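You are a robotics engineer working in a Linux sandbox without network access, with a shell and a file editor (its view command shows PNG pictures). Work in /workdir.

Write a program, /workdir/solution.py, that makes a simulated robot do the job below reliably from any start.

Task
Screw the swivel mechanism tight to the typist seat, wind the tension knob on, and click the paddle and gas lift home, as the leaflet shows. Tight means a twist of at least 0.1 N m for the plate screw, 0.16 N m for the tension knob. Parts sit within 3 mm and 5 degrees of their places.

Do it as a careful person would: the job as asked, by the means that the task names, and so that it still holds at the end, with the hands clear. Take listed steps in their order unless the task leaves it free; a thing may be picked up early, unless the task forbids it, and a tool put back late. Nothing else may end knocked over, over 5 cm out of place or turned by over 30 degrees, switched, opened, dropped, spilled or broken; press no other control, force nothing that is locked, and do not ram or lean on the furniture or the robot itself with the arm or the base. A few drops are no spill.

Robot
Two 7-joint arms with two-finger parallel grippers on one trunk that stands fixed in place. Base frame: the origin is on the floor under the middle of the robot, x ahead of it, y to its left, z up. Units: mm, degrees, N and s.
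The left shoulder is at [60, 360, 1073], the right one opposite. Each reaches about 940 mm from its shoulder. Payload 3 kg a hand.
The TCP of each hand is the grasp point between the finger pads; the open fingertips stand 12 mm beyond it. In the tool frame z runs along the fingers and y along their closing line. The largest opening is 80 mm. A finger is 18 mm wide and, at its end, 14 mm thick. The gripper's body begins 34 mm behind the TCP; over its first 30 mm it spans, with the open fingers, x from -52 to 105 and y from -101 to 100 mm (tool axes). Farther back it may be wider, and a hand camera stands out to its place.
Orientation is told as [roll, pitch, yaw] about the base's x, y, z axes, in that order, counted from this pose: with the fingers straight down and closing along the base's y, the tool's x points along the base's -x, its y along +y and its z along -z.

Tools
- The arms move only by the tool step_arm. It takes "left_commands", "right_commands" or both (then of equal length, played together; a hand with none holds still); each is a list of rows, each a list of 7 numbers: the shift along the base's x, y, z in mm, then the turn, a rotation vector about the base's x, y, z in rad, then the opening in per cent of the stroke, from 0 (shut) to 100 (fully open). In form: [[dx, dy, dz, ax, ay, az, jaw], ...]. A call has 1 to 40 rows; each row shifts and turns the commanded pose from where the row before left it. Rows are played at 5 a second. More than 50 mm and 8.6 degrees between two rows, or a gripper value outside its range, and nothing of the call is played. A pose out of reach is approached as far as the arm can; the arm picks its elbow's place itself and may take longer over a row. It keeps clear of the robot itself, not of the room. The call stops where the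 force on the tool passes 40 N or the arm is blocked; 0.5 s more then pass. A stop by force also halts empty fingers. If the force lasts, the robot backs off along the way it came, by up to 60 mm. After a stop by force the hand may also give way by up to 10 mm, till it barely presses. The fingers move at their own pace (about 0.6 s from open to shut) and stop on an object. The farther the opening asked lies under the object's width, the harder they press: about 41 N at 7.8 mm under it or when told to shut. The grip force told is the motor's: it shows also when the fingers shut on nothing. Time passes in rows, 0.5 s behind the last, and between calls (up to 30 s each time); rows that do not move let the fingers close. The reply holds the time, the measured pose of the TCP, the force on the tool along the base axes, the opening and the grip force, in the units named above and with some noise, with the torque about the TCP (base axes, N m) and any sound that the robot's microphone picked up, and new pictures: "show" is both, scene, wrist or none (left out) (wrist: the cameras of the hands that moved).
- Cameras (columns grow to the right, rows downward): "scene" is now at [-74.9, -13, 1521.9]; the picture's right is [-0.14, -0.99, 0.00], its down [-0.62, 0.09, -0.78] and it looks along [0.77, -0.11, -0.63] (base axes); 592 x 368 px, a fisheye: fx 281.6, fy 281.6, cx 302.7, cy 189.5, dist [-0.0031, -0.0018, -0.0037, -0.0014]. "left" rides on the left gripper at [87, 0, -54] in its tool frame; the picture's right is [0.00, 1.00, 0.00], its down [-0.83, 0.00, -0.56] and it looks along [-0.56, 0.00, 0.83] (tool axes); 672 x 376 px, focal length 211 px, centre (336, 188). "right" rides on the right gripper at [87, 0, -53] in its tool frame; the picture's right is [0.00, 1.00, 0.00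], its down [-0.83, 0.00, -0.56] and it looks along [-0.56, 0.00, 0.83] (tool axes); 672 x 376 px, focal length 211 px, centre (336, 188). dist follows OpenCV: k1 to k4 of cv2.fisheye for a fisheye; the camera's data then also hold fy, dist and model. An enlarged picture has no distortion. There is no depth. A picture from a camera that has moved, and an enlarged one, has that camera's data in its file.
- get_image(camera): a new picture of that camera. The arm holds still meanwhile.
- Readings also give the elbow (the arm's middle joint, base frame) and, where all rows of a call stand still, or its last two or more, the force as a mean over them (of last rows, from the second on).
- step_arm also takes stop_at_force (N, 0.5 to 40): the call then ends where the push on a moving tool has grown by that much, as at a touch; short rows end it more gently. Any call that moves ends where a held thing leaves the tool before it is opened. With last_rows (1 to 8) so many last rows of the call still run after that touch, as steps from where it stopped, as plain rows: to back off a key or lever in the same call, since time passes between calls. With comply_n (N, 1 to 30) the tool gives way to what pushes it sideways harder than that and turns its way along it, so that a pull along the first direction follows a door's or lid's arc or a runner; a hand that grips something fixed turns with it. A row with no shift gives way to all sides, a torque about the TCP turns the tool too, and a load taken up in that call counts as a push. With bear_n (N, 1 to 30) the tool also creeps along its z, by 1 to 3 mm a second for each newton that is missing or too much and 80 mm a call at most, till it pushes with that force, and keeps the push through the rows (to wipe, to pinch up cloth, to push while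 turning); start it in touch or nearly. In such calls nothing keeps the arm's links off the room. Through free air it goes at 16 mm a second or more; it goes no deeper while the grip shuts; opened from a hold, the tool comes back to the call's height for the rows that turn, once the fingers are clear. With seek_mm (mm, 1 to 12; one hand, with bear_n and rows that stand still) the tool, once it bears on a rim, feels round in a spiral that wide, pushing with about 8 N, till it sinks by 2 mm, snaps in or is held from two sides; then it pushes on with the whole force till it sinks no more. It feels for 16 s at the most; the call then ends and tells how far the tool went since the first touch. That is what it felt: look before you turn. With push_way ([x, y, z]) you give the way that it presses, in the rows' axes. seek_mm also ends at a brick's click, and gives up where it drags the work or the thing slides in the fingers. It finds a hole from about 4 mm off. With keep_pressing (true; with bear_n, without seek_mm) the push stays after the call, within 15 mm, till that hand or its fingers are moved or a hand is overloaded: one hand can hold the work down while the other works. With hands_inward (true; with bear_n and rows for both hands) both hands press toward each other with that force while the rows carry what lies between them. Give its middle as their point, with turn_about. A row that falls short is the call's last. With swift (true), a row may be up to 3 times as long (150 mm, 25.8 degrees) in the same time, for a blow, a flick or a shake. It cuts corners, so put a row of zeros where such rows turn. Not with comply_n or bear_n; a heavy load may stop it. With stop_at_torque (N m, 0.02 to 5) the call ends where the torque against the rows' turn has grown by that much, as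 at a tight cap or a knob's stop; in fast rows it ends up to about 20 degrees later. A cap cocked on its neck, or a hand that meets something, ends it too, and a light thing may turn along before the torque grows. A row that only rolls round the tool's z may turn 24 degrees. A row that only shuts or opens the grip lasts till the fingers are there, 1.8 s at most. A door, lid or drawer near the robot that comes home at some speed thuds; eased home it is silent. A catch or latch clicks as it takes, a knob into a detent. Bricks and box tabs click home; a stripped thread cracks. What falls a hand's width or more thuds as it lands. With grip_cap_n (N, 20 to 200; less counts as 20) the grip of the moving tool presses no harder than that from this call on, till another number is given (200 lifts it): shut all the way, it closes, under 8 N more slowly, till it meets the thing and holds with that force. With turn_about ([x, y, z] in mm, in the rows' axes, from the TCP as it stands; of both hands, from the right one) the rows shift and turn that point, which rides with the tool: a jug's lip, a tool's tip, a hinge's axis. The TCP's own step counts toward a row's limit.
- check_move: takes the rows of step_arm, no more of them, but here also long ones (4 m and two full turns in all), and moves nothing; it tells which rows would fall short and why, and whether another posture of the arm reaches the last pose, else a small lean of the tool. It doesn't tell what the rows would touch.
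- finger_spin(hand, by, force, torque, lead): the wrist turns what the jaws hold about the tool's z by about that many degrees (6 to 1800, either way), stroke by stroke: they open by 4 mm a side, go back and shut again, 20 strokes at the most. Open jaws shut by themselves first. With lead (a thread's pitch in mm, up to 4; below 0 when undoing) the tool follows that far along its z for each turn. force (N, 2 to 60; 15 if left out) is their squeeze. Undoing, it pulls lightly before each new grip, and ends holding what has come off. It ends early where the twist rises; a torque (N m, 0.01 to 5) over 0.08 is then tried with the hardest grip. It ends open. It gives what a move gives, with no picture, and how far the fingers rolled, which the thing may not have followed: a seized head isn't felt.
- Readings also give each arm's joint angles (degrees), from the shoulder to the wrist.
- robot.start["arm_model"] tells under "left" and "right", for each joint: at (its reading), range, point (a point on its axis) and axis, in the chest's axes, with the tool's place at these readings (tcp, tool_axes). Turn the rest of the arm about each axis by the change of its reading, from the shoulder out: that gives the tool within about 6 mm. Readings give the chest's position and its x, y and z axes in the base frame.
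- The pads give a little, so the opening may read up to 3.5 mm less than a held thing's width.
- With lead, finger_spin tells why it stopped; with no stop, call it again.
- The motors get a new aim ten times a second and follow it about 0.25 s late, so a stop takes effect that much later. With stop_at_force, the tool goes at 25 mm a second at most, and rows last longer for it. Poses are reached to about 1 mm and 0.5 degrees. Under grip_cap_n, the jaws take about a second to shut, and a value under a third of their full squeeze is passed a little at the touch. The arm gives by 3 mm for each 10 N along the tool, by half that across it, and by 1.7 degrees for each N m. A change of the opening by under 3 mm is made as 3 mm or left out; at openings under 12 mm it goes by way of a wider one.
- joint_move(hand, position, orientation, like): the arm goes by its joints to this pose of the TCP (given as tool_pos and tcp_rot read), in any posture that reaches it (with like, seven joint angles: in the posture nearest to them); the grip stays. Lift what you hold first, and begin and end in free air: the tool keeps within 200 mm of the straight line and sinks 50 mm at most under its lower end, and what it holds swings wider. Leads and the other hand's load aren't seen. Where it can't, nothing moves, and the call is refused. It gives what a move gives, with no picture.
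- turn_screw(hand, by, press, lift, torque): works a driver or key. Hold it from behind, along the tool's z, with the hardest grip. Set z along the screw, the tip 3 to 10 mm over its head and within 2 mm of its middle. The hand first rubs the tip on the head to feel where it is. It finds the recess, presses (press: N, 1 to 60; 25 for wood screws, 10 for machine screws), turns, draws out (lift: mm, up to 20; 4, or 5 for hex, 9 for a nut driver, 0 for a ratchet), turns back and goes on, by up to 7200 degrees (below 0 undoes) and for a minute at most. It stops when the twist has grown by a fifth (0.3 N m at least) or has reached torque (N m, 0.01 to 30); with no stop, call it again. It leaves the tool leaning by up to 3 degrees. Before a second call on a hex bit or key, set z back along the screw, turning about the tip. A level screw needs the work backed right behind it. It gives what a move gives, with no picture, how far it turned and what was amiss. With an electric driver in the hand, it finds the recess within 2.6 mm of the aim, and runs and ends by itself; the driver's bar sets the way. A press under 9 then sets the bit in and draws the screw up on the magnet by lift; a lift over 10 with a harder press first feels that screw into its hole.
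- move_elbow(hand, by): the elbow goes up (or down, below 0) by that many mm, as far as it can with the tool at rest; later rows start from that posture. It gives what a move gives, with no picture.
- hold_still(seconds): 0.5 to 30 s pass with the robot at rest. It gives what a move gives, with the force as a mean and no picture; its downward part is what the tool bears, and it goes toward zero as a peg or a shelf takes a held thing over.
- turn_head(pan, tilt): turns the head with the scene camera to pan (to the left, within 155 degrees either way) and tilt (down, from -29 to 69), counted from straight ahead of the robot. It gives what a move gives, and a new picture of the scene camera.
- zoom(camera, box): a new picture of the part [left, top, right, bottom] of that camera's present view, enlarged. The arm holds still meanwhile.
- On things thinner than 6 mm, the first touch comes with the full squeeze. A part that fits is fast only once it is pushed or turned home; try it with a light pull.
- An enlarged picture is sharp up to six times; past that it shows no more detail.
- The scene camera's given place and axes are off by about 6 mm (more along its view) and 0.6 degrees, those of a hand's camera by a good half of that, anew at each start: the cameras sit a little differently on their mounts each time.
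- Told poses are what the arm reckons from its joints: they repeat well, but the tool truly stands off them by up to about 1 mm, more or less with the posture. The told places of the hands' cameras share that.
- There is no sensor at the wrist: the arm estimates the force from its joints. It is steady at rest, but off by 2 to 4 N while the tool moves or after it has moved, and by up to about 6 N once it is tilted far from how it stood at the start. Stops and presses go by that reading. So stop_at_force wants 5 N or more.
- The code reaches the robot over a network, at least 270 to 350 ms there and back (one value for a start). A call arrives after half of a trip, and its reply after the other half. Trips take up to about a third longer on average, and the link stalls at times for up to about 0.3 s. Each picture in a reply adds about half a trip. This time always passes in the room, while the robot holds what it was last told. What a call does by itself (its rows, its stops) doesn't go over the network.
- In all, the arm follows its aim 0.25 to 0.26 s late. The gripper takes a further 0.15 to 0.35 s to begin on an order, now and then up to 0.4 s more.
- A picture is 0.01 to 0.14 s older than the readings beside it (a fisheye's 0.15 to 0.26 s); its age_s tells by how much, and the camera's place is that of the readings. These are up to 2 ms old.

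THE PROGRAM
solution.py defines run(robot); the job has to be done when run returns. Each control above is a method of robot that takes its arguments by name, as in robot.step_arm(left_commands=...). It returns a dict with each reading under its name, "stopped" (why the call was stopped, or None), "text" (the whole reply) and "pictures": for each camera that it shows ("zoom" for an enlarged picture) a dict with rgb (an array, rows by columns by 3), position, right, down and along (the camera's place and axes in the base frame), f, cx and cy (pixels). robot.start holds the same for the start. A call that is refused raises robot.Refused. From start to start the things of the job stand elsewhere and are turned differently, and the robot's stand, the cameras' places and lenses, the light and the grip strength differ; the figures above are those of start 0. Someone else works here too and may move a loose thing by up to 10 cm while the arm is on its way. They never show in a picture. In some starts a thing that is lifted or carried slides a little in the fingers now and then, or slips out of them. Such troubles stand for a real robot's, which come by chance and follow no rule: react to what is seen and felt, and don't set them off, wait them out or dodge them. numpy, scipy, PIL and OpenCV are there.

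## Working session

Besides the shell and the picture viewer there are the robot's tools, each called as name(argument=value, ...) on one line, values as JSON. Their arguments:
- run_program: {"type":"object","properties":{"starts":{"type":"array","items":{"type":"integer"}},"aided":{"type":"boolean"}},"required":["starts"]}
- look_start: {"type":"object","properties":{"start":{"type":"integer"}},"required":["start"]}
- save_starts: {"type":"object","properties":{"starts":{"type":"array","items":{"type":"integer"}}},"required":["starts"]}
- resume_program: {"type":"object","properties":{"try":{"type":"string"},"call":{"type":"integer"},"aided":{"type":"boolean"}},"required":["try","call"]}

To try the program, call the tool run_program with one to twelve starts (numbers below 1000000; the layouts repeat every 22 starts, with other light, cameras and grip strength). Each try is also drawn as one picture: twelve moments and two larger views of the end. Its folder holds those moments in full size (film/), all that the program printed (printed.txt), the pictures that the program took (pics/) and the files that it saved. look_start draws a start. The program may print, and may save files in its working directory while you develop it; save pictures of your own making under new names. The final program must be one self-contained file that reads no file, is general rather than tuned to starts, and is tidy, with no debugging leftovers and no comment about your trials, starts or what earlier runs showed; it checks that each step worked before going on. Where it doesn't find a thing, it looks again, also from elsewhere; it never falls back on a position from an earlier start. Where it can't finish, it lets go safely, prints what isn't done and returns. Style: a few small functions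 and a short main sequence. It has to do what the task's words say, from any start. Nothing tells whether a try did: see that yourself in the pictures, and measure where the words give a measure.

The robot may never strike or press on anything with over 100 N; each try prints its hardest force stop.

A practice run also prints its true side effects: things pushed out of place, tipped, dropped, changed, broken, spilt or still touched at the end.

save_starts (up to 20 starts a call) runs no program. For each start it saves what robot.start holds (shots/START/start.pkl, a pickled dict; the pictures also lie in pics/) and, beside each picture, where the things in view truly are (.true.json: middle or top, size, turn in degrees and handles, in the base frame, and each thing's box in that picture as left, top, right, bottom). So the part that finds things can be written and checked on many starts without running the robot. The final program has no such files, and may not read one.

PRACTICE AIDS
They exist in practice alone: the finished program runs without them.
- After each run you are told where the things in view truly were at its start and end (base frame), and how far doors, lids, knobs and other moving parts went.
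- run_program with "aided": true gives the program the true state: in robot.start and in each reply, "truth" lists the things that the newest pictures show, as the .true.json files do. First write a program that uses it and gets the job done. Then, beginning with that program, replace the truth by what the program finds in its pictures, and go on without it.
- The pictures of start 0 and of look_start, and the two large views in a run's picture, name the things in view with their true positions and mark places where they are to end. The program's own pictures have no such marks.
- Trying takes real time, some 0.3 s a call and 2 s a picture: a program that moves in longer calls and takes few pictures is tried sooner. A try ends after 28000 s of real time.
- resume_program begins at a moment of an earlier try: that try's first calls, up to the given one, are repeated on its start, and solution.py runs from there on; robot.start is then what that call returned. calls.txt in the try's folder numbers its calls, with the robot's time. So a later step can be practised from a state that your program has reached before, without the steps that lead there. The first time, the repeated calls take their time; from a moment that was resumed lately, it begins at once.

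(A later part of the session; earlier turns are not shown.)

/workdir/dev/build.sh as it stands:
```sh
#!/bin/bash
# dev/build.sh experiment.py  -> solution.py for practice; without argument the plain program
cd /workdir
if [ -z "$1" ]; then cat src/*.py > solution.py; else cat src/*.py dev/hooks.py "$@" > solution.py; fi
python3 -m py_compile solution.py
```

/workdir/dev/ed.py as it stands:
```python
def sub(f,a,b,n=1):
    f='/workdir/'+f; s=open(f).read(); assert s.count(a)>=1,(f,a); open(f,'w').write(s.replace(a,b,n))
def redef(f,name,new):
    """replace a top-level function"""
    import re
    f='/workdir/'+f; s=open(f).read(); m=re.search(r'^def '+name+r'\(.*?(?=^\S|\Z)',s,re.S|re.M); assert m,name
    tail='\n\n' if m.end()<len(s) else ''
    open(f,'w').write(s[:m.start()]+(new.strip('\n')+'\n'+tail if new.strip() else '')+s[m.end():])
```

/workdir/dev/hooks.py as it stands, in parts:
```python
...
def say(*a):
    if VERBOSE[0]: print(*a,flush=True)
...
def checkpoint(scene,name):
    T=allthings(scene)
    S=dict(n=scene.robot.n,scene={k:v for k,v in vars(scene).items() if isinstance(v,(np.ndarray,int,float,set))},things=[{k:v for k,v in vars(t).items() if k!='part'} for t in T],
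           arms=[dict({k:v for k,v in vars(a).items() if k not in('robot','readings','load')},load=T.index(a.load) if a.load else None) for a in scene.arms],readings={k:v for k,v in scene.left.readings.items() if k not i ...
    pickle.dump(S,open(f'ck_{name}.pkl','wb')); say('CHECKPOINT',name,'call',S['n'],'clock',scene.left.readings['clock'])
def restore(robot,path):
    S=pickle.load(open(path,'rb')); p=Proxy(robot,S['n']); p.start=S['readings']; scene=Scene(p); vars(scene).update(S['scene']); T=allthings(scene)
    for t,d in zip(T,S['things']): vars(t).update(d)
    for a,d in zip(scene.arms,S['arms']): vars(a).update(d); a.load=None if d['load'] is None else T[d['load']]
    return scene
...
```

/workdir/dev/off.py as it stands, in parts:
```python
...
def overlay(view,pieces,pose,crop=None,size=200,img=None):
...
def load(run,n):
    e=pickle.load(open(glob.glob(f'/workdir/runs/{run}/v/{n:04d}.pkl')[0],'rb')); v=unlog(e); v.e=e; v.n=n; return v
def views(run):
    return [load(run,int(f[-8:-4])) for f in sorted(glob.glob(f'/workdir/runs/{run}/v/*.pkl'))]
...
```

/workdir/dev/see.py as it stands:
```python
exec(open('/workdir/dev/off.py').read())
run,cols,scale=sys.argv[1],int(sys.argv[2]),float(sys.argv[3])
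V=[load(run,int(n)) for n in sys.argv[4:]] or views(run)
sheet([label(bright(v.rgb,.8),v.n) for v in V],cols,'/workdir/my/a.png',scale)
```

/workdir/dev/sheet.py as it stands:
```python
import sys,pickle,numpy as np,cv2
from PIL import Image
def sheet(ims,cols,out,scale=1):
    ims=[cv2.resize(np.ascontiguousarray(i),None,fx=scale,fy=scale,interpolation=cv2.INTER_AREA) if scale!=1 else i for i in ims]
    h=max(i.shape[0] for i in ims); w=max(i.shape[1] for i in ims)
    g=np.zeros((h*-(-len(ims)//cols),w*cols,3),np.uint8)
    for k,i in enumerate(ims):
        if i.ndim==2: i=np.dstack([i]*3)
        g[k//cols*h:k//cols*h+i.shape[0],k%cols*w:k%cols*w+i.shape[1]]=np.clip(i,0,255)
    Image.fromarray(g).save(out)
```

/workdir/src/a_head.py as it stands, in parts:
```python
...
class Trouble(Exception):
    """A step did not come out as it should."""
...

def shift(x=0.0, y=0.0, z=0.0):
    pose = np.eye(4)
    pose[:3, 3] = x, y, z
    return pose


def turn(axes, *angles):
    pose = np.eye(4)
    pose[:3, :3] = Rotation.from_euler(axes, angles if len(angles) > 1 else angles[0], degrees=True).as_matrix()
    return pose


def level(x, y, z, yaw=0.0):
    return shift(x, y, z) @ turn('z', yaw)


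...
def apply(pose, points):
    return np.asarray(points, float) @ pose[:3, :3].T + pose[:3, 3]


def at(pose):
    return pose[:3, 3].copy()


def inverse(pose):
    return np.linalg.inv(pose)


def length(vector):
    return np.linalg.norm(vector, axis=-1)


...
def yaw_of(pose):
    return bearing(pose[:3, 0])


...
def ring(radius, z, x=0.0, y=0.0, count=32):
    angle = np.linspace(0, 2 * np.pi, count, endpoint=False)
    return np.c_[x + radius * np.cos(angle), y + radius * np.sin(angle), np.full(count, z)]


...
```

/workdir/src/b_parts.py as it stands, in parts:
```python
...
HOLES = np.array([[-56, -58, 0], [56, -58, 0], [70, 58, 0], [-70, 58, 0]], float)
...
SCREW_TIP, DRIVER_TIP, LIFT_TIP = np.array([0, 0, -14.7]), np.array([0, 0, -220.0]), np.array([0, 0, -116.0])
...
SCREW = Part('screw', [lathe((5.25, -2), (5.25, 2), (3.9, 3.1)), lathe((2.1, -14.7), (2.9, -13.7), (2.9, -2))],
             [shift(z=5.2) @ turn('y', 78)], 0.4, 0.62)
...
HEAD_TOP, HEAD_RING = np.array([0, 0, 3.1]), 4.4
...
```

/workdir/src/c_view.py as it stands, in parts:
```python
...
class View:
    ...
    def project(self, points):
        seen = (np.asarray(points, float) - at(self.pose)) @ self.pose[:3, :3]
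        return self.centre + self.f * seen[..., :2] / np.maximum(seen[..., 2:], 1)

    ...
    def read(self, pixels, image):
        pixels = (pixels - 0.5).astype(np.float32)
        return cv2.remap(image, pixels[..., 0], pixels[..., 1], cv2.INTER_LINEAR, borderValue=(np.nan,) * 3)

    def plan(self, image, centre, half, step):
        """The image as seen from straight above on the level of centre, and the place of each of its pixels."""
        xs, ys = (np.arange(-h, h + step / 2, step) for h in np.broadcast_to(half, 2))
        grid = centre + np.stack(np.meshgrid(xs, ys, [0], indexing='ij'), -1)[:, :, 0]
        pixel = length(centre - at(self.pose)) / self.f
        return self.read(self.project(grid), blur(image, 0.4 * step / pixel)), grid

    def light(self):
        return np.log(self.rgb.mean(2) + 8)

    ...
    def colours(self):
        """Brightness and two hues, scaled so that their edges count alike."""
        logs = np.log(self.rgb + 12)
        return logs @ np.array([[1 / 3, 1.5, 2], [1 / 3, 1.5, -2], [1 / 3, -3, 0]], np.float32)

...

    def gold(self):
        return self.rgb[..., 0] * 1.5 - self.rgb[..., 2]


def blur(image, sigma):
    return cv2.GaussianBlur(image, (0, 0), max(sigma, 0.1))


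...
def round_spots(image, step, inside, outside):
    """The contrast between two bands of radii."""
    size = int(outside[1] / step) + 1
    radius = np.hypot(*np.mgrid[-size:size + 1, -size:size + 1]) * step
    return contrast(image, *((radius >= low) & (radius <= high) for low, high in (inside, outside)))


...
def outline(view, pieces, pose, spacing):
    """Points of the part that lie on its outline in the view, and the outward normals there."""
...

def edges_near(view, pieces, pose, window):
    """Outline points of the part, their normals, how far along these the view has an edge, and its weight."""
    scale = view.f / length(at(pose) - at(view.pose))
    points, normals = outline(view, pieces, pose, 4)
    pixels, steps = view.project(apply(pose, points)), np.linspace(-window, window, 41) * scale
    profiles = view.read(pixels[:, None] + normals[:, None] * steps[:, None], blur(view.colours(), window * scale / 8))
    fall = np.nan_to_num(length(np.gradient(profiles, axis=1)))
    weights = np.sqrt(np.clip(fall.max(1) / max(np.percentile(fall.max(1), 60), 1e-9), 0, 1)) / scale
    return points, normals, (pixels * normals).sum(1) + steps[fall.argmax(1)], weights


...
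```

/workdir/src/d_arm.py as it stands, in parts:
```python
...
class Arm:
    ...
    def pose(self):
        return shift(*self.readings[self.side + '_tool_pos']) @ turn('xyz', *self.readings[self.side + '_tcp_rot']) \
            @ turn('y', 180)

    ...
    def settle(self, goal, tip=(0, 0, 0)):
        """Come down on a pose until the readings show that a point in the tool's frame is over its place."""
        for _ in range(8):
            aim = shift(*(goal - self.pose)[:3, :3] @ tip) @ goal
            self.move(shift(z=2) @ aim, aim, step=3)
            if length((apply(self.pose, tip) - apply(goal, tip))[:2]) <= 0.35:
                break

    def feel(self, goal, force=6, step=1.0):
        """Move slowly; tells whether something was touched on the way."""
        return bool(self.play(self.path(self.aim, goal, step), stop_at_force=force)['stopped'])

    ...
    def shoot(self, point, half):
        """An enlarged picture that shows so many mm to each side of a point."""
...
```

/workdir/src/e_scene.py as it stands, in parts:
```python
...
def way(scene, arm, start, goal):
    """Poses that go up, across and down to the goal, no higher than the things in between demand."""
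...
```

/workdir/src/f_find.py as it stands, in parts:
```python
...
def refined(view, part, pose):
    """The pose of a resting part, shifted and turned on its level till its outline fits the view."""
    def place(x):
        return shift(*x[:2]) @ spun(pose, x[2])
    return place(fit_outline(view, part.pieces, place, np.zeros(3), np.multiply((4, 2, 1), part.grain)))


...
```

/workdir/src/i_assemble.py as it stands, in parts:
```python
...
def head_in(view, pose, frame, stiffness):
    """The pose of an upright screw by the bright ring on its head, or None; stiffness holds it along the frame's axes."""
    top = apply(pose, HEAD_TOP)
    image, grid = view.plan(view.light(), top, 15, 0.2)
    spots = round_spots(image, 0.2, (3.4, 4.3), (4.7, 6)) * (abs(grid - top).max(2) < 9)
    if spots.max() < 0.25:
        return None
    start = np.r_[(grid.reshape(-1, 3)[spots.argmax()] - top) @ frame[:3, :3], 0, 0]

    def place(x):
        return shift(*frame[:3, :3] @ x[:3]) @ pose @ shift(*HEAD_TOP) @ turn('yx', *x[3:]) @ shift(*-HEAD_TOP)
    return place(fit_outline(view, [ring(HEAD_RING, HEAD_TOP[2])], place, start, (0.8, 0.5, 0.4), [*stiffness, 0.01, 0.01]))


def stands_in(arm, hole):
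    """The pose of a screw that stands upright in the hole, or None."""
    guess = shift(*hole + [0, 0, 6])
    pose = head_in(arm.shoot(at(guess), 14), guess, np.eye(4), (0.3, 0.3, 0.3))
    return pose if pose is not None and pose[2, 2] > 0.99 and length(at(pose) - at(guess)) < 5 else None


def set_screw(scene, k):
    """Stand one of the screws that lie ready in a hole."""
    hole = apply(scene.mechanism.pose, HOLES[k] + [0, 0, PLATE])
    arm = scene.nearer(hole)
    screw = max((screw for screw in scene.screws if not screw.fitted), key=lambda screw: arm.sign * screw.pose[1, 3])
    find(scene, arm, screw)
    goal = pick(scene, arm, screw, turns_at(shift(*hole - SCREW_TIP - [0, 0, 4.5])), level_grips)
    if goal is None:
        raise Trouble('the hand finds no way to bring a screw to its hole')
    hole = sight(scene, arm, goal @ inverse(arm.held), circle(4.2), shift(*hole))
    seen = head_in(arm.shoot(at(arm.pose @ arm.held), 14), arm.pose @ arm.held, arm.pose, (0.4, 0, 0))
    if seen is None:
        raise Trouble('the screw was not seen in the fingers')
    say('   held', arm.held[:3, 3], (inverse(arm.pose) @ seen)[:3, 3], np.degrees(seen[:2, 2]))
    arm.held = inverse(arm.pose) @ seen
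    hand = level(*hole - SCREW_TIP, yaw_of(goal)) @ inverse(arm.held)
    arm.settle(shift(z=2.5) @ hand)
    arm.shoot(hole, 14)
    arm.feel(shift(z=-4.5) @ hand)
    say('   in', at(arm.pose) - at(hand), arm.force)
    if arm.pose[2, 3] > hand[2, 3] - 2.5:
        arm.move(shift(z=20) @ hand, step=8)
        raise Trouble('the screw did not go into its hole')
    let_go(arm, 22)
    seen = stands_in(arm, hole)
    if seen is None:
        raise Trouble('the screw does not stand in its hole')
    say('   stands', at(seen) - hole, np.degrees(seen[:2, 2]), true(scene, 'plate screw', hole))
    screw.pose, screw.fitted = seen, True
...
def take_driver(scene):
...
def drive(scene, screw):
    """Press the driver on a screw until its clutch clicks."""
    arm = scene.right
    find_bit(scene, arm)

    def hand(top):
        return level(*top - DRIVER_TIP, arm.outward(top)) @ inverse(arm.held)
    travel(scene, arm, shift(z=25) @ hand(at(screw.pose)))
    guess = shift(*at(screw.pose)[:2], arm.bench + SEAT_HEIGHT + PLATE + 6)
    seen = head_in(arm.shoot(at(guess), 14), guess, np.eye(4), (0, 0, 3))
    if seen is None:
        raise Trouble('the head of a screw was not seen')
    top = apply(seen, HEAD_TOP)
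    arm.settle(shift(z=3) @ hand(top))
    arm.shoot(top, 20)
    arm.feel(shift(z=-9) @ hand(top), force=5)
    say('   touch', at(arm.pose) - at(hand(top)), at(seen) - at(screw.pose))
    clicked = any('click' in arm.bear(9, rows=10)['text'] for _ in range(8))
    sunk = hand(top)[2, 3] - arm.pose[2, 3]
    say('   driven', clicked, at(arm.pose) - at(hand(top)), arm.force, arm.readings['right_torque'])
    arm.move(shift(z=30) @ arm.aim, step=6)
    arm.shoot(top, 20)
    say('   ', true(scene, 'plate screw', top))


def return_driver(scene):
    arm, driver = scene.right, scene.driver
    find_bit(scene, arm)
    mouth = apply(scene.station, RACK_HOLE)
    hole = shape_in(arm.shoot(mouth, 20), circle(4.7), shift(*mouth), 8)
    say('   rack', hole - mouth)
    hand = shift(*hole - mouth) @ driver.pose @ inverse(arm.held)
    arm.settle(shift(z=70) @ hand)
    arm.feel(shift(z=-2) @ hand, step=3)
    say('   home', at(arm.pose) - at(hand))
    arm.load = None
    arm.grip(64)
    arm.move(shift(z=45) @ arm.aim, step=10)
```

View /workdir/my/a.png

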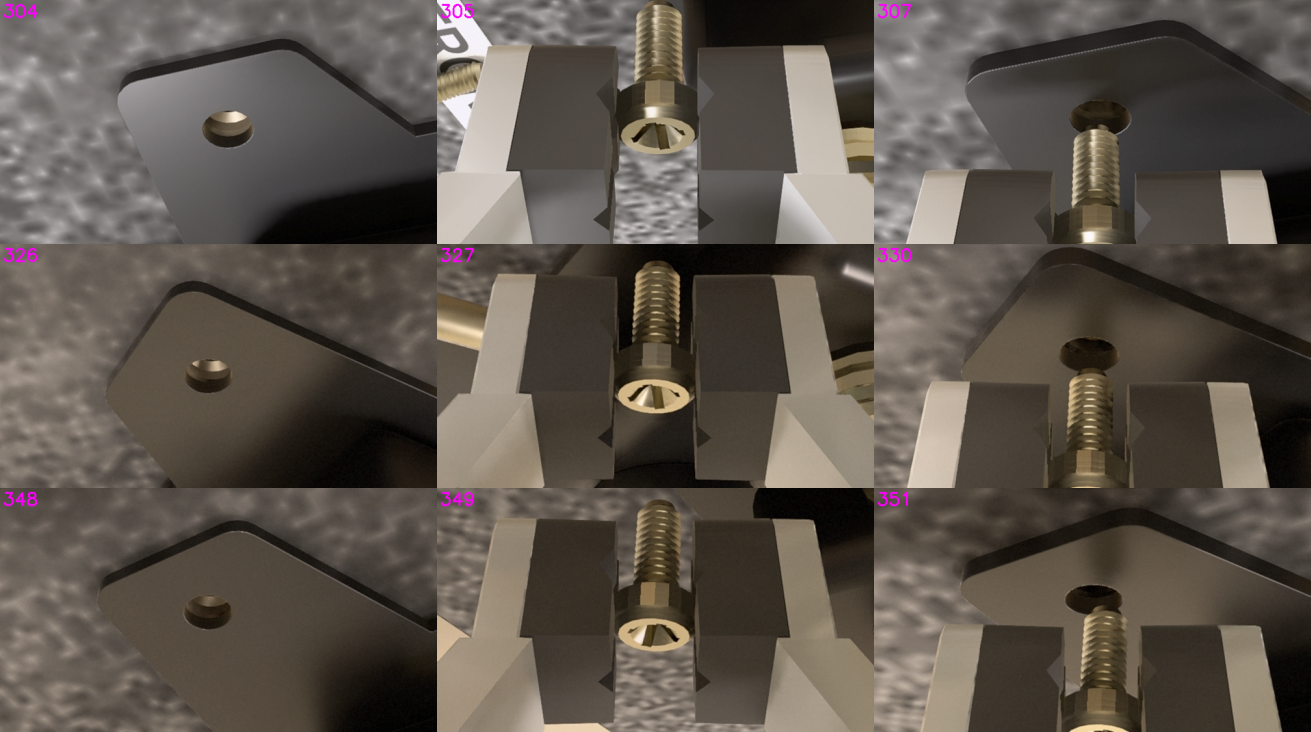

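```bash
cd /workdir; cat > /tmp/t.py <<'E'
exec(open('/workdir/dev/off.py').read())
ims=[]
for run,n in (('035_start5',305),('035_start5',327),('035_start5',349)):
    v=load(run,n); tcp=v.e['tcp']; held=v.e['held']; pose=tcp@held
    top = apply(pose, HEAD_TOP)
    image, grid = v.plan(v.light(), top, 15, 0.2)
    spots = round_spots(image, 0.2, (3.4, 4.3), (4.7, 6)) * (abs(grid - top).max(2) < 9)
    print(spots.max(), (grid.reshape(-1,3)[spots.argmax()]-top)@tcp[:3,:3])
    seen=head_in(v,pose,tcp,(0.4,0,0))
    ims.append(overlay(v,SCREW.pieces,pose,16,330)); ims.append(overlay(v,[ring(HEAD_RING,3.1)],seen,16,330))
    ims.append(cv2.resize(np.dstack([np.clip(spots*200+100,0,255).astype(np.uint8)]*3),(330,330)))
    ims.append(cv2.resize(np.dstack([np.clip((np.nan_to_num(image)-3)*90,0,255).astype(np.uint8)]*3),(330,330)))
sheet(ims,4,'/workdir/my/a.png',1)
E
python3 /tmp/t.py
```

```text
0.60039866 [ 2.6  -0.29 -0.27]
1.3998947 [-2.86  0.17  0.31]
0.9658049 [-3.73 -1.31  0.39]
```

View /workdir/my/a.png

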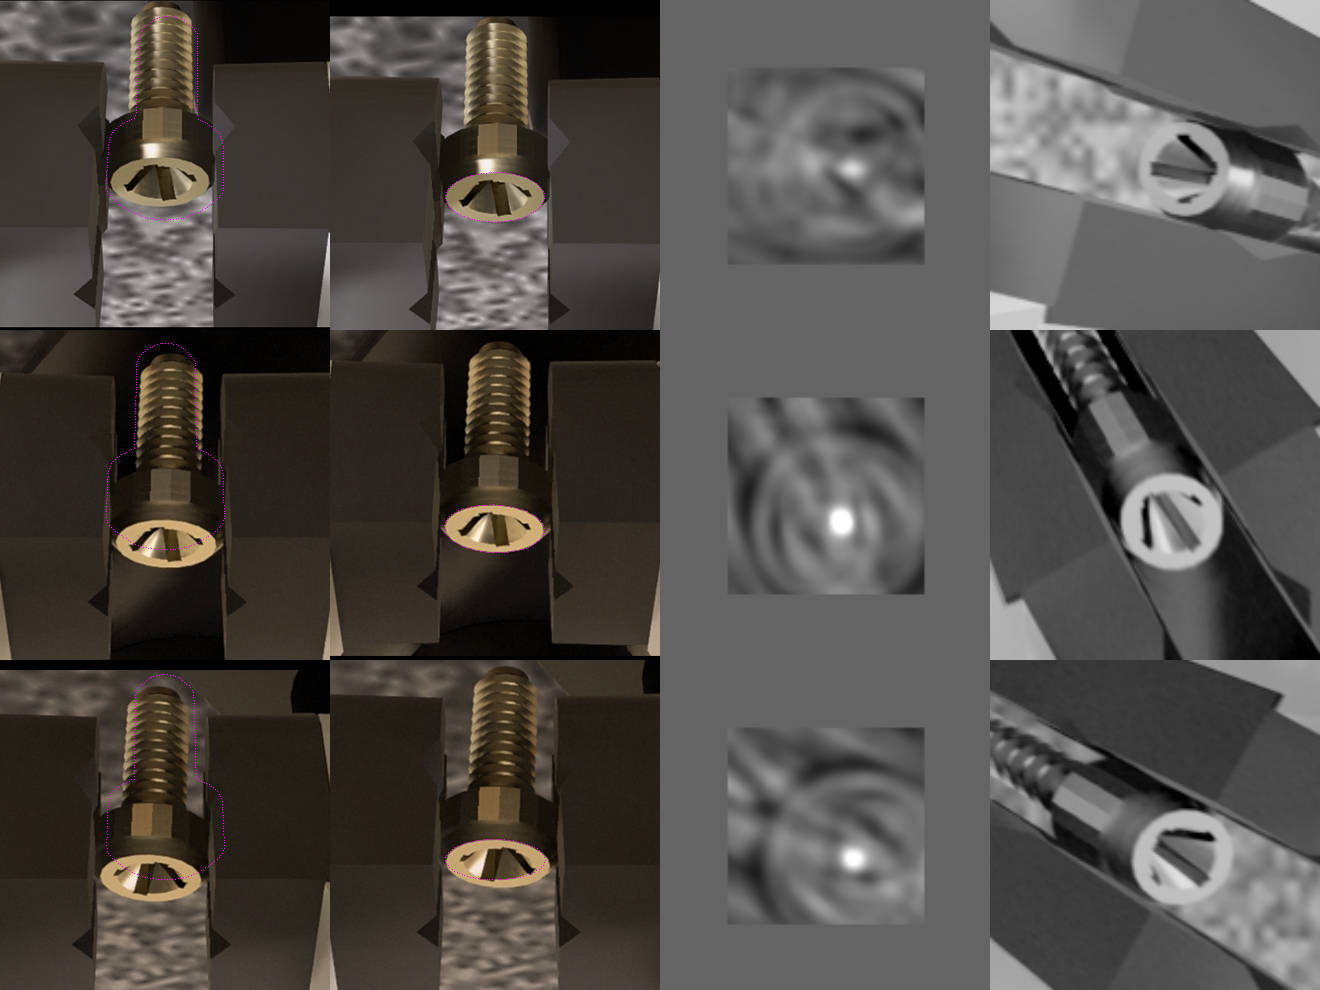

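```bash
cd /workdir; cat > /tmp/p.py <<'E'
exec(open('/workdir/dev/ed.py').read())
redef('src/c_view.py','edges_near','''
def edges_near(view, pieces, pose, window, bright):
    """Outline points of the part, their normals, how far along these the view has an edge, and its weight."""
    scale = view.f / length(at(pose) - at(view.pose))
    points, normals = outline(view, pieces, pose, 4)
    pixels, steps = view.project(apply(pose, points)), np.linspace(-window, window, 41) * scale
    image = blur(view.gold() if bright else view.colours(), window * scale / 8)
    slope = np.nan_to_num(np.gradient(view.read(pixels[:, None] + normals[:, None] * steps[:, None], image), axis=1))
    fall = -slope if bright else length(slope)
    weights = np.sqrt(np.clip(fall.max(1) / max(np.percentile(fall.max(1), 60), 1e-9), 0, 1)) / scale
    return points, normals, (pixels * normals).sum(1) + steps[fall.argmax(1)], weights
''')
redef('src/c_view.py','fit_outline','''
def fit_outline(view, pieces, place, stiffness, windows, bright=False):
    """The pose place(x) that fits the edges in the view best; the stiffness holds each part of x near zero."""
    x = np.zeros(len(stiffness))
    for window in windows:
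        points, normals, found, weights = edges_near(view, pieces, place(x), window, bright)

        def misses(x):
            return np.r_[((view.project(apply(place(x), points)) * normals).sum(1) - found) * weights, x * stiffness]
        x = least_squares(misses, x, loss='cauchy', f_scale=window / 5).x
    return place(x)
''')
sub('src/f_find.py',"return place(fit_outline(view, part.pieces, place, np.zeros(3), np.multiply((4, 2, 1), part.grain)))","return fit_outline(view, part.pieces, place, [0.02] * 3, np.multiply((4, 2, 1), part.grain))")
redef('src/i_assemble.py','head_in','''
def head_in(view, pose, known, stiffness):
    """The pose of an upright screw by the bright ring on its head, or None; its place is best known along one way."""
    top, eye = apply(pose, HEAD_TOP), at(view.pose)
    image, grid = view.plan(view.light(), top, 15, 0.2)
    spots = round_spots(image, 0.2, (3.4, 4.3), (4.7, 6)) * (abs(grid - top).max(2) < 9)
    if spots.max() < 0.25:
        return None
    ray = grid.reshape(-1, 3)[spots.argmax()] - eye
    start = eye + ray * ((top - eye) @ known) / (ray @ known)
    ways = np.c_[view.pose[:3, :2], ray / length(ray)]

    def place(x):
        return shift(*start - top + ways @ x[:3]) @ pose @ shift(*HEAD_TOP) @ turn('yx', *x[3:]) @ shift(*-HEAD_TOP)
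    return fit_outline(view, [ring(HEAD_RING, HEAD_TOP[2])], place, [0, 0, stiffness, 0.01, 0.01], (0.8, 0.5, 0.4), True)
''')
E
python3 /tmp/p.py; cat > /tmp/t.py <<'E'
exec(open('/workdir/dev/off.py').read())
ims=[]
for run in ('031_start5','035_start5'):
  for v in views(run):
    if v.e['by'][-1]!='set_screw' and v.e['by'][-2]!='set_screw' or v.e['held'] is None or length(v.e['point']-at(v.e['tcp']@v.e['held']))>0.1: continue
    tcp=v.e['tcp']; held=v.e['held']; pose=tcp@held
    out=[]
    for st in (3,0.1,0):
        seen=head_in(v,pose,tcp[:3,0],st); h=inverse(tcp)@seen
        out.append((h[:3,3],np.degrees(h[:2,2]-held[:2,2]),apply(h,SCREW_TIP)))
    print(v.n,held[:3,3]); [print('    ',*o) for o in out]
    ims.append(overlay(v,SCREW.pieces,seen,14,330)); ims.append(overlay(v,[ring(HEAD_RING,3.1)],seen,14,330))
sheet(ims,4,'/workdir/my/a.png',1)
E
python3 /tmp/t.py
```

```text
305 [-5.22  0.    8.26]
     [-5.15 -0.5   9.8 ] [-0.65  1.  ] [-3.45 -0.76 24.4 ]
     [-5.   -0.5   9.69] [-0.75  1.12] [-3.28 -0.79 24.29]
     [-4.98 -0.5   9.68] [-0.78  0.97] [-3.25 -0.75 24.28]
327 [-5.22 -0.    8.26]
     [-5.2   0.18  6.78] [-0.56 -1.81] [-3.52  0.64 21.38]
     [-5.26  0.17  6.82] [-0.44 -1.76] [-3.61  0.63 21.42]
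     [-5.55  0.17  6.99] [-0.29 -1.77] [-3.94  0.62 21.6 ]
349 [-5.22  0.    8.26]
     [-5.13 -1.18  6.31] [-1.36 -2.52] [-3.24 -0.53 20.87]
     [-5.2  -1.18  6.34] [-1.27 -2.51] [-3.33 -0.53 20.91]
     [-4.87 -1.17  6.14] [-1.41 -2.47] [-2.97 -0.54 20.7 ]
```

View /workdir/my/a.png

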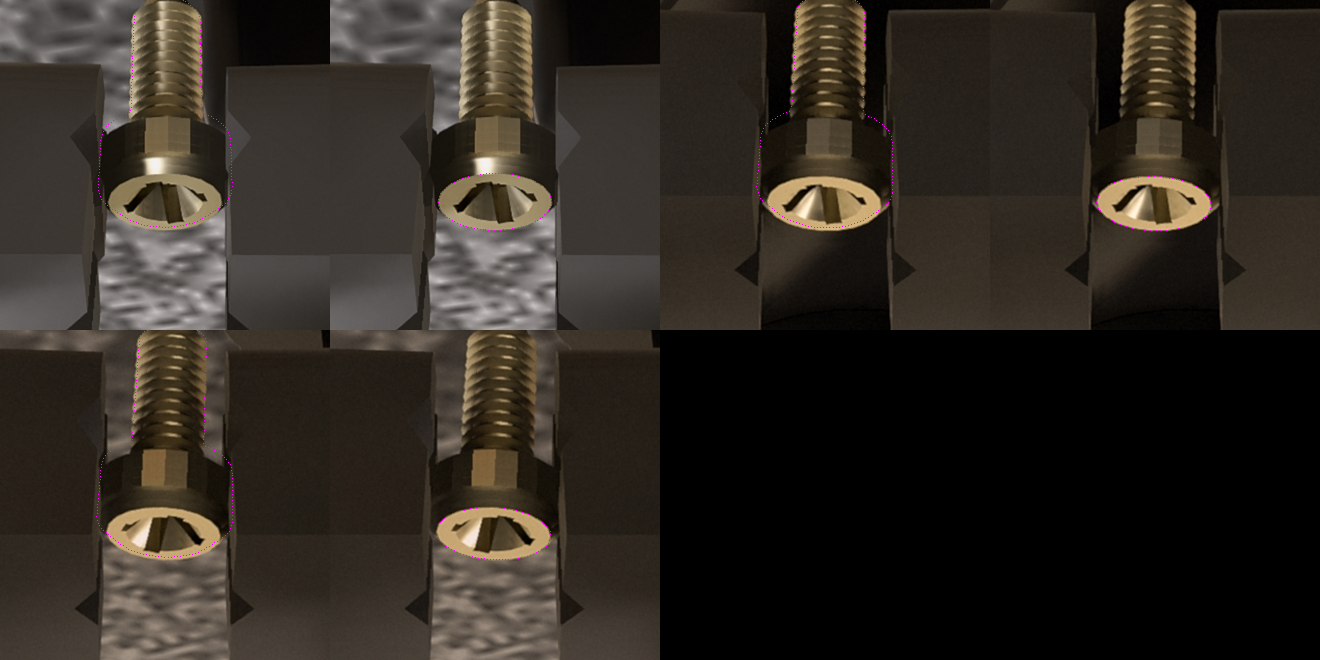

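```bash
cd /workdir; python3 dev/see.py 035_start5 3 0.65 274 276 278 280 282 284 286 288 290
python3 - <<'E'
exec(open('/workdir/dev/ed.py').read())
sub('src/i_assemble.py',"head_in(arm.shoot(at(guess), 14), guess, np.eye(4), (0.3, 0.3, 0.3))","head_in(arm.shoot(at(guess), 14), guess, UP, 0.1)")
sub('src/i_assemble.py',"arm.pose @ arm.held, arm.pose, (0.4, 0, 0))","arm.pose @ arm.held, arm.pose[:3, 0], 0.1)")
sub('src/i_assemble.py',"guess, np.eye(4), (0, 0, 3))","guess, UP, 3)")
sub('src/a_head.py',"def shift(","UP = np.array([0, 0, 1.0])\n\n\ndef shift(")
sub('src/i_assemble.py',"arm.settle(shift(z=3) @ hand(top))","arm.settle(shift(z=3) @ hand(top), apply(arm.held, DRIVER_TIP))")
sub('src/i_assemble.py',"arm.settle(shift(z=70) @ hand)","arm.settle(shift(z=70) @ hand, apply(arm.held, DRIVER_TIP))")
E
cat > dev/x3.py <<'E'
def run(robot):
    scene=restore(robot,'/workdir/runs/035_start5/ck_mech.pkl')
    for k in range(4): set_screw(scene,k)
    checkpoint(scene,'set')
    take_driver(scene)
    for s in scene.screws: drive(scene,s)
    return_driver(scene)
    checkpoint(scene,'driven')
E
dev/build.sh dev/x3.py
```

```text
(no output)
```

View /workdir/my/a.png

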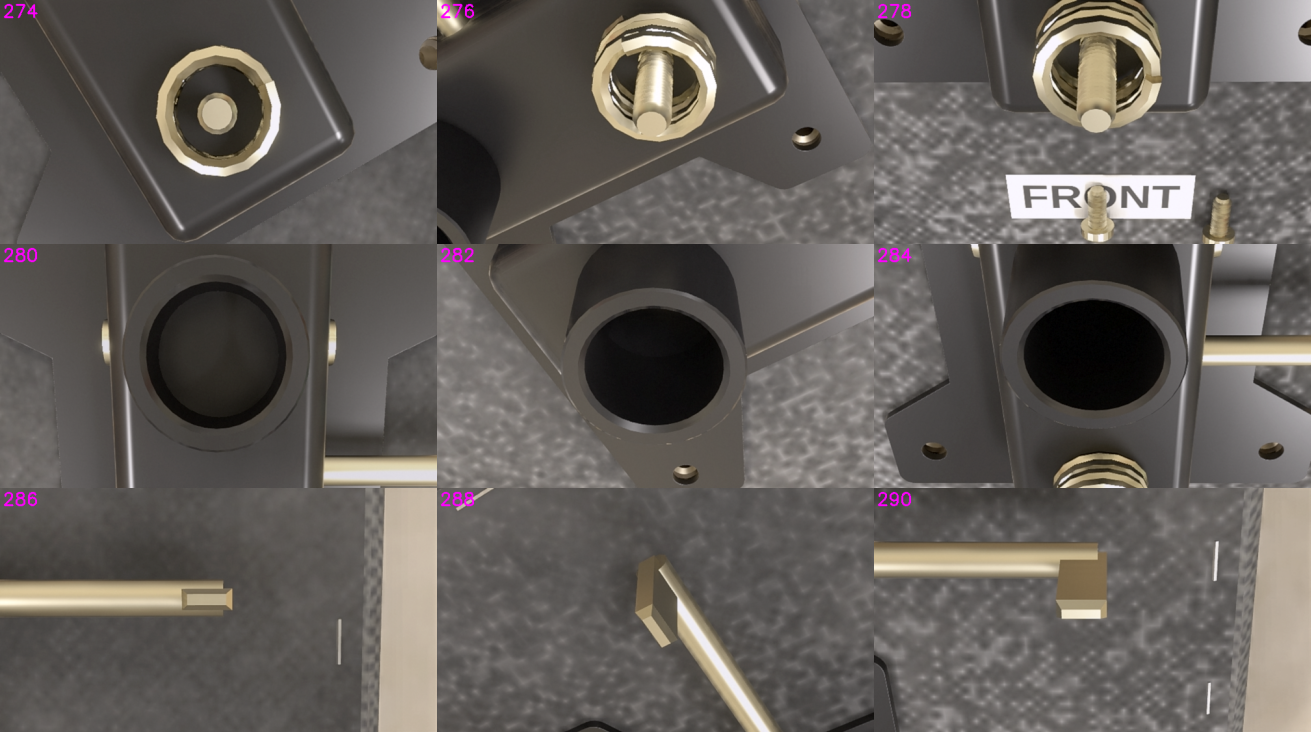

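resume_program(try="035_start5", call=272, aided=true)

```text
start 5: the program crashed; ended at 725 s after 21 calls; force stops 0; side effects: none; picture: runs/036_start5/film.png
truly, at the start (base frame, mm): typist seat middle [731.0, 9.0, 767.0], turned -90.0 degrees; swivel mechanism middle [675.0, 309.0, 770.0], turned 88.0 degrees; plate screw middle [533.0, -99.0, 744.0], turned -14.0 degrees; plate screw middle [550.0, -60.0, 744.0], turned 91.0 degrees; plate screw middle [648.0, -421.0, 744.0], turned -150.0 degrees; plate screw middle [726.0, -280.0, 744.0], turned 167.0 degrees; tension knob middle [801.0, 301.0, 754.0], turned -42.0 degrees; lever paddle middle [885.0, 331.0, 750.0], turned -180.0 degrees; short gas lift middle [547.0, -404.0, 765.0], turned 89.0 degrees; electric cross screwdriver middle [805.0, -263.0, 899.0], turned -90.0 degrees; way bar (green end pushed in: it drives in; red: o middle [800.0, -263.0, 848.0], slid to 5.0 (shut -5.0, open 5.0); cross screwdriver middle [805.0, -348.0, 841.0], turned -90.0 degrees; electric cross screwdriver shaft middle [806.0, -263.0, 795.0], turned to -0.0 degrees (shut 0.0, open 360.0)
truly, at the end (base frame, mm): typist seat middle [667.0, 10.0, 767.0], turned -90.0 degrees; swivel mechanism middle [667.0, -13.0, 825.0], turned -90.0 degrees; plate screw middle [538.0, -28.0, 799.0], turned -53.0 degrees; plate screw middle [539.0, -72.0, 799.0], turned 51.0 degrees; plate screw middle [609.0, 67.0, 798.0], turned 91.0 degrees; plate screw middle [541.0, 12.0, 799.0], turned 51.0 degrees; tension knob middle [801.0, 301.0, 754.0], turned -42.0 degrees; lever paddle middle [885.0, 331.0, 750.0], turned -180.0 degrees; short gas lift middle [616.0, -335.0, 841.0], turned 129.0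 degrees; way bar (green end pushed in: it drives in; red: o middle [800.0, -263.0, 848.0], slid to 5.0 (shut -5.0, open 5.0); electric cross screwdriver middle [805.0, -263.0, 899.0], turned -90.0 degrees; electric cross screwdriver shaft middle [806.0, -263.0, 795.0], turned to -0.0 degrees (shut 0.0, open 360.0)
truly, parts that move: way bar (green end pushed in: it drives in; red: o slides from -5 (shut) to 5 (open) mm: 5 at the start, 5 to 5 on the way, 5 at the end; electric cross screwdriver shaft turns from 0 (shut) to 360 (open) degrees: -0 at the start, -0 to -0 on the way, -0 at the end
 inspect 274 screw True [529.9  95.7 799.3] y-177.3 [([538.0, 95.0, 799.0], 54.0, 78)]
   #279 step_arm > stopped in row 6 (left hand): the force on the tool changed by as much as was asked; the commanded pose now lies on the row's line, as far along as the tool got
 take left screw [531.7  95.2 799.3] y-176.4 lean [  4. -72.] cost -72 w 9.6 # 282
  sight [0.7 0.2 2.3]
   held [-5.2 -0.   8.3] [-5.  -0.5  9.2] [ 0.9 -1.3]
   in [-0.2 -0.1 -4.5] [0.4 0.  1.4]
Traceback (most recent call last):
  File "solution.py", line 1418, in run
    for k in range(4): set_screw(scene,k)
                       ~~~~~~~~~^^^^^^^^^
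  File "solution.py", line 1268, in set_screw
    raise Trouble('the screw does not stand in its hole')
<run_path>.Trouble: the screw does not stand in its hole
```

```bash
cd /workdir; cat > /tmp/t.py <<'E'
exec(open('/workdir/dev/off.py').read())
UP=np.array([0,0,1.])
ims=[]
for run in ('035_start5','036_start5'):
  for v in views(run):
    if 'stands_in' not in v.e['by']: continue
    pose=shift(*v.e['point']); top=apply(pose,HEAD_TOP)
    image, grid = v.plan(v.light(), top, 15, 0.2)
    spots = round_spots(image, 0.2, (3.4, 4.3), (4.7, 6)) * (abs(grid - top).max(2) < 9)
    seen=head_in(v,pose,UP,0.1)
    print(v.n,spots.max(),None if seen is None else (at(seen)-at(pose),np.degrees(seen[:2,2])))
    ims.append(overlay(v,[ring(HEAD_RING,3.1)],pose if seen is None else seen,14,330))
    ims.append(cv2.resize(np.dstack([np.clip(spots*200+100,0,255).astype(np.uint8)]*3),(330,330)))
sheet(ims,4,'/workdir/my/a.png',1)
E
python3 /tmp/t.py
```

```text
311 0.8800315 (array([ 4.07, 13.87, 12.41]), array([1.04, 4.48]))
334 0.72336435 (array([-0.25,  0.46,  0.16]), array([ 0.  , -0.07]))
293 0.8736447 (array([2.89, 9.62, 8.73]), array([-6.98,  5.54]))
```

View /workdir/my/a.png

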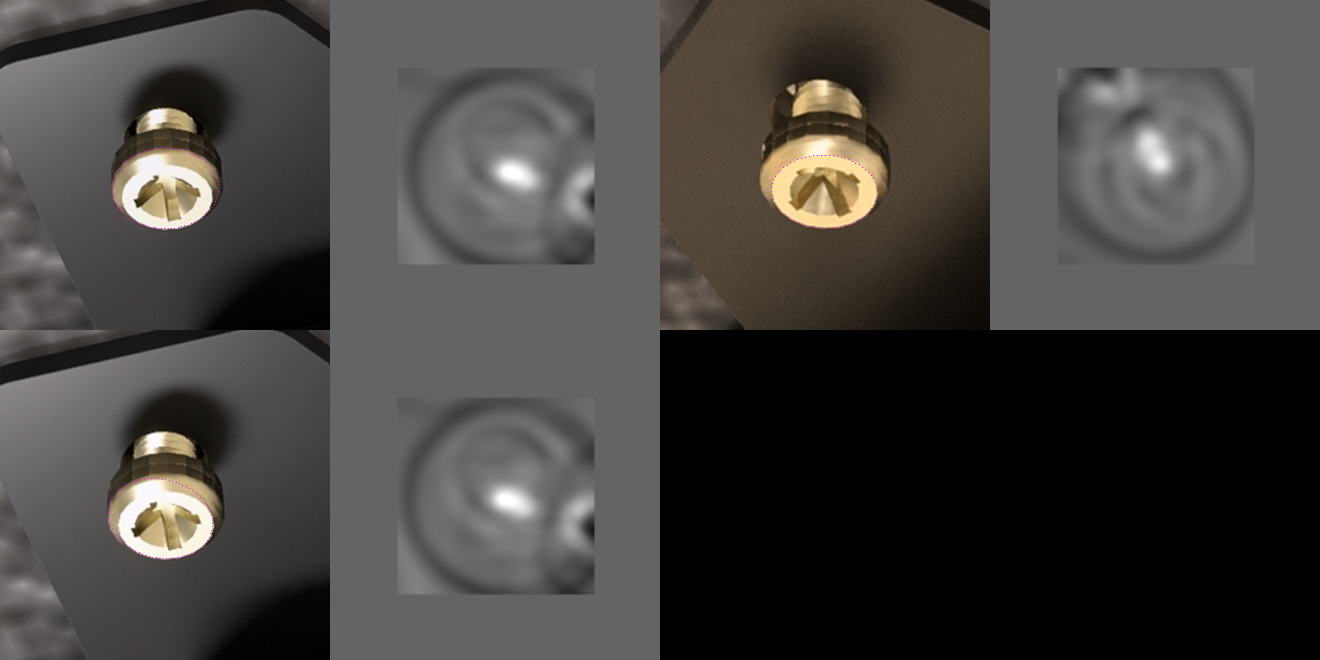

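```bash
cd /workdir; python3 - <<'E'
exec(open('/workdir/dev/ed.py').read())
sub('src/c_view.py',"blur(view.gold() if bright else","blur(view.gleam() if bright else")
sub('src/c_view.py',"    def gold(self):",'''    def gleam(self):
        return (self.rgb.mean(2) / 255) ** 2

    def gold(self):''')
sub('src/i_assemble.py',"guess, UP, 0.1)","guess, UP, 3)")
E
cat > /tmp/t.py <<'E'
exec(open('/workdir/dev/off.py').read())
ims=[]
for run in ('035_start5','036_start5'):
  for v in views(run):
    if 'stands_in' in v.e['by']:
        pose=shift(*v.e['point']); known=UP; st=3
    elif 'set_screw' in v.e['by'][-2:] and v.e['held'] is not None and length(v.e['point']-at(v.e['tcp']@v.e['held']))<0.1:
        pose=v.e['tcp']@v.e['held']; known=v.e['tcp'][:3,0]; st=.1
    else: continue
    for s in (0,st):
        seen=head_in(v,pose,known,s); h=inverse(pose)@seen
        print(v.n,s,at(h),np.degrees(h[:2,2]))
    ims.append(overlay(v,[ring(HEAD_RING,3.1)],pose if seen is None else seen,10,250))
sheet(ims,5,'/workdir/my/a.png',1)
E
python3 /tmp/t.py;  dev/build.sh dev/x3.py
```

```text
305 0 [ 0.22 -0.5  -1.59] [0.78 0.98]
305 0.1 [ 0.08 -0.5  -1.52] [0.82 1.  ]
311 0 [ 0.13 -0.93 -2.04] [0.37 0.15]
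311 3 [0.74 1.29 0.14] [-0.08 -1.78]
327 0 [1.03 0.16 0.89] [ 0.38 -1.63]
327 0.1 [0.72 0.16 1.03] [ 0.51 -1.64]
334 0 [ 0.41  0.83 -0.57] [-0.33 -0.43]
334 3 [-0.21  0.5   0.05] [0.38 0.05]
349 0 [ 0.26 -1.18  1.67] [ 1.43 -2.51]
349 0.1 [ 0.06 -1.17  1.77] [ 1.53 -2.51]
287 0 [ 0.21 -0.55 -1.15] [0.99 1.07]
287 0.1 [ 0.09 -0.54 -1.08] [0.99 1.02]
293 0 [ 0.06 -0.83 -1.53] [0.23 0.34]
293 3 [0.48 0.78 0.05] [ 0.07 -1.25]
```

resume_program(try="035_start5", call=272, aided=true)

```text
start 5: the program crashed; ended at 787 s after 49 calls; force stops 0; side effects: none; picture: runs/037_start5/film.png
truly, at the start (base frame, mm): typist seat middle [731.0, 9.0, 767.0], turned -90.0 degrees; swivel mechanism middle [675.0, 309.0, 770.0], turned 88.0 degrees; plate screw middle [533.0, -99.0, 744.0], turned -14.0 degrees; plate screw middle [550.0, -60.0, 744.0], turned 91.0 degrees; plate screw middle [648.0, -421.0, 744.0], turned -150.0 degrees; plate screw middle [726.0, -280.0, 744.0], turned 167.0 degrees; tension knob middle [801.0, 301.0, 754.0], turned -42.0 degrees; lever paddle middle [885.0, 331.0, 750.0], turned -180.0 degrees; short gas lift middle [547.0, -404.0, 765.0], turned 89.0 degrees; electric cross screwdriver middle [805.0, -263.0, 899.0], turned -90.0 degrees; way bar (green end pushed in: it drives in; red: o middle [800.0, -263.0, 848.0], slid to 5.0 (shut -5.0, open 5.0); cross screwdriver middle [805.0, -348.0, 841.0], turned -90.0 degrees; electric cross screwdriver shaft middle [806.0, -263.0, 795.0], turned to -0.0 degrees (shut 0.0, open 360.0)
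truly, at the end (base frame, mm): typist seat middle [667.0, 10.0, 767.0], turned -90.0 degrees; swivel mechanism middle [667.0, -13.0, 825.0], turned -90.0 degrees; plate screw middle [538.0, -28.0, 799.0], turned -53.0 degrees; plate screw middle [610.0, -47.0, 798.0], turned -129.0 degrees; plate screw middle [609.0, 67.0, 798.0], turned 91.0 degrees; plate screw middle [541.0, 12.0, 799.0], turned 51.0 degrees; tension knob middle [801.0, 301.0, 754.0], turned -42.0 degrees; lever paddle middle [885.0, 331.0, 750.0], turned -180.0 degrees; short gas lift middle [616.0, -335.0, 841.0], turned 129.0 degrees; electric cross screwdriver shaft middle [806.0, -263.0, 795.0], turned to -0.0 degrees (shut 0.0, open 360.0)
truly, parts that move: way bar (green end pushed in: it drives in; red: o slides from -5 (shut) to 5 (open) mm: 5 at the start, 5 to 5 on the way, 5 at the end; electric cross screwdriver shaft turns from 0 (shut) to 360 (open) degrees: -0 at the start, -0 to -0 on the way, -0 at the end
 inspect 274 screw True [529.9  95.6 799.3] y-176.1 [([538.0, 95.0, 799.0], 54.0, 78)]
   #279 step_arm > stopped in row 6 (left hand): the force on the tool changed by as much as was asked; the commanded pose now lies on the row's line, as far along as the tool got
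 take left screw [531.6  95.3 799.3] y-176.5 lean [  4. -72.] cost -72 w 9.6 # 282
  sight [ 0.4 -0.8  1. ]
   held [-5.2  0.   8.3] [-5.3 -0.6  9.1] [ 1.3 -1.2]
   in [ 0.1 -0.  -4.3] [-0.2  1.4 -0.2]
   stands [0.1 0.6 6. ] [ 0.1 -0.4] [([609.0, 67.0, 798.0], 91.0, 0)]
 inspect 297 screw True [534.  -70.9 800.4] y178.8 [([539.0, -72.0, 799.0], 51.0, 78)]
   #302 step_arm > stopped in row 7 (right hand): the force on the tool changed by as much as was asked; the commanded pose now lies on the row's line, as far along as the tool got
 take right screw [534.6 -71.2 800.4] y180.0 lean [  0. -72.] cost -72 w 9.6 # 305
  sight [3.6 0.1 0.4]
   held [-5.2  0.   8.3] [-5.9 -0.1  7.2] [-0.  -0.9]
   in [ 0.1 -0.2 -4.2] [ 0.2 -0.5 -1.1]
Traceback (most recent call last):
  File "solution.py", line 1421, in run
    for k in range(4): set_screw(scene,k)
                       ~~~~~~~~~^^^^^^^^^
  File "solution.py", line 1271, in set_screw
    raise Trouble('the screw does not stand in its hole')
<run_path>.Trouble: the screw does not stand in its hole
```

```bash
cd /workdir; cat > /tmp/t.py <<'E'
exec(open('/workdir/dev/off.py').read())
ims=[]
for run in ('037_start5',):
  for v in views(run):
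    if 'stands_in' not in v.e['by']: continue
    pose=shift(*v.e['point']); top=apply(pose,HEAD_TOP)
    image, grid = v.plan(v.light(), top, 15, 0.2)
    spots = round_spots(image, 0.2, (3.4, 4.3), (4.7, 6)) * (abs(grid - top).max(2) < 9)
    seen=head_in(v,pose,UP,3)
    print(v.n,spots.max(),None if seen is None else (at(seen)-at(pose),np.degrees(seen[:2,2])))
    ims.append(overlay(v,[ring(HEAD_RING,3.1)],pose if seen is None else seen,14,330))
    ims.append(cv2.resize(np.dstack([np.clip(spots*200+100,0,255).astype(np.uint8)]*3),(330,330)))
sheet(ims,4,'/workdir/my/a.png',1)
E
python3 /tmp/t.py
```

```text
294 0.89010566 (array([0.15, 0.57, 0.05]), array([ 0.05, -0.41]))
321 0.71257 (array([ 0.74, -4.38, -0.16]), array([ -6.39, -12.39]))
```

View /workdir/my/a.png

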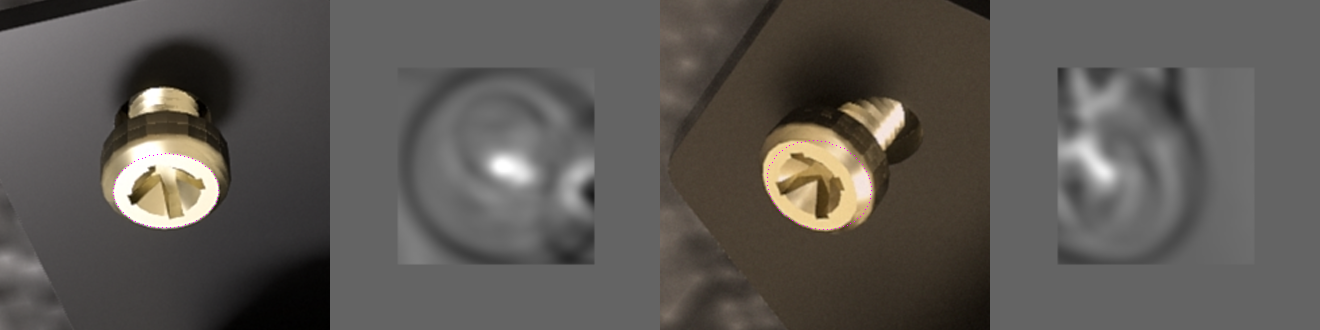

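```bash
cd /workdir; python3 - <<'E'
exec(open('/workdir/dev/ed.py').read())
sub('src/i_assemble.py',"""    hand = level(*hole - SCREW_TIP, yaw_of(goal)) @ inverse(arm.held)
""","""    hole += (scene.seat - scene.mechanism.pose)[:3] @ [*HOLES[k], 1] * [1, 1, 0]
    hand = level(*hole - SCREW_TIP, yaw_of(goal)) @ inverse(arm.held)
""")
sub('src/i_assemble.py',"""    arm.feel(shift(z=-4.5) @ hand)
    say('   in', at(arm.pose) - at(hand), arm.force)
""","""    for depth in (3, 5, 6.5, 8, 9.5):
        met = arm.feel(shift(z=-depth) @ hand)
        say('   in', at(arm.pose) - at(hand), arm.force)
        if met: break
""")
sub('src/i_assemble.py',"""        raise Trouble('the screw does not stand in its hole')""","""        say('the screw does not stand in its hole'); seen=shift(*hole+[0,0,6])""")
E
dev/build.sh dev/x3.py
```

```text
(no output)
```

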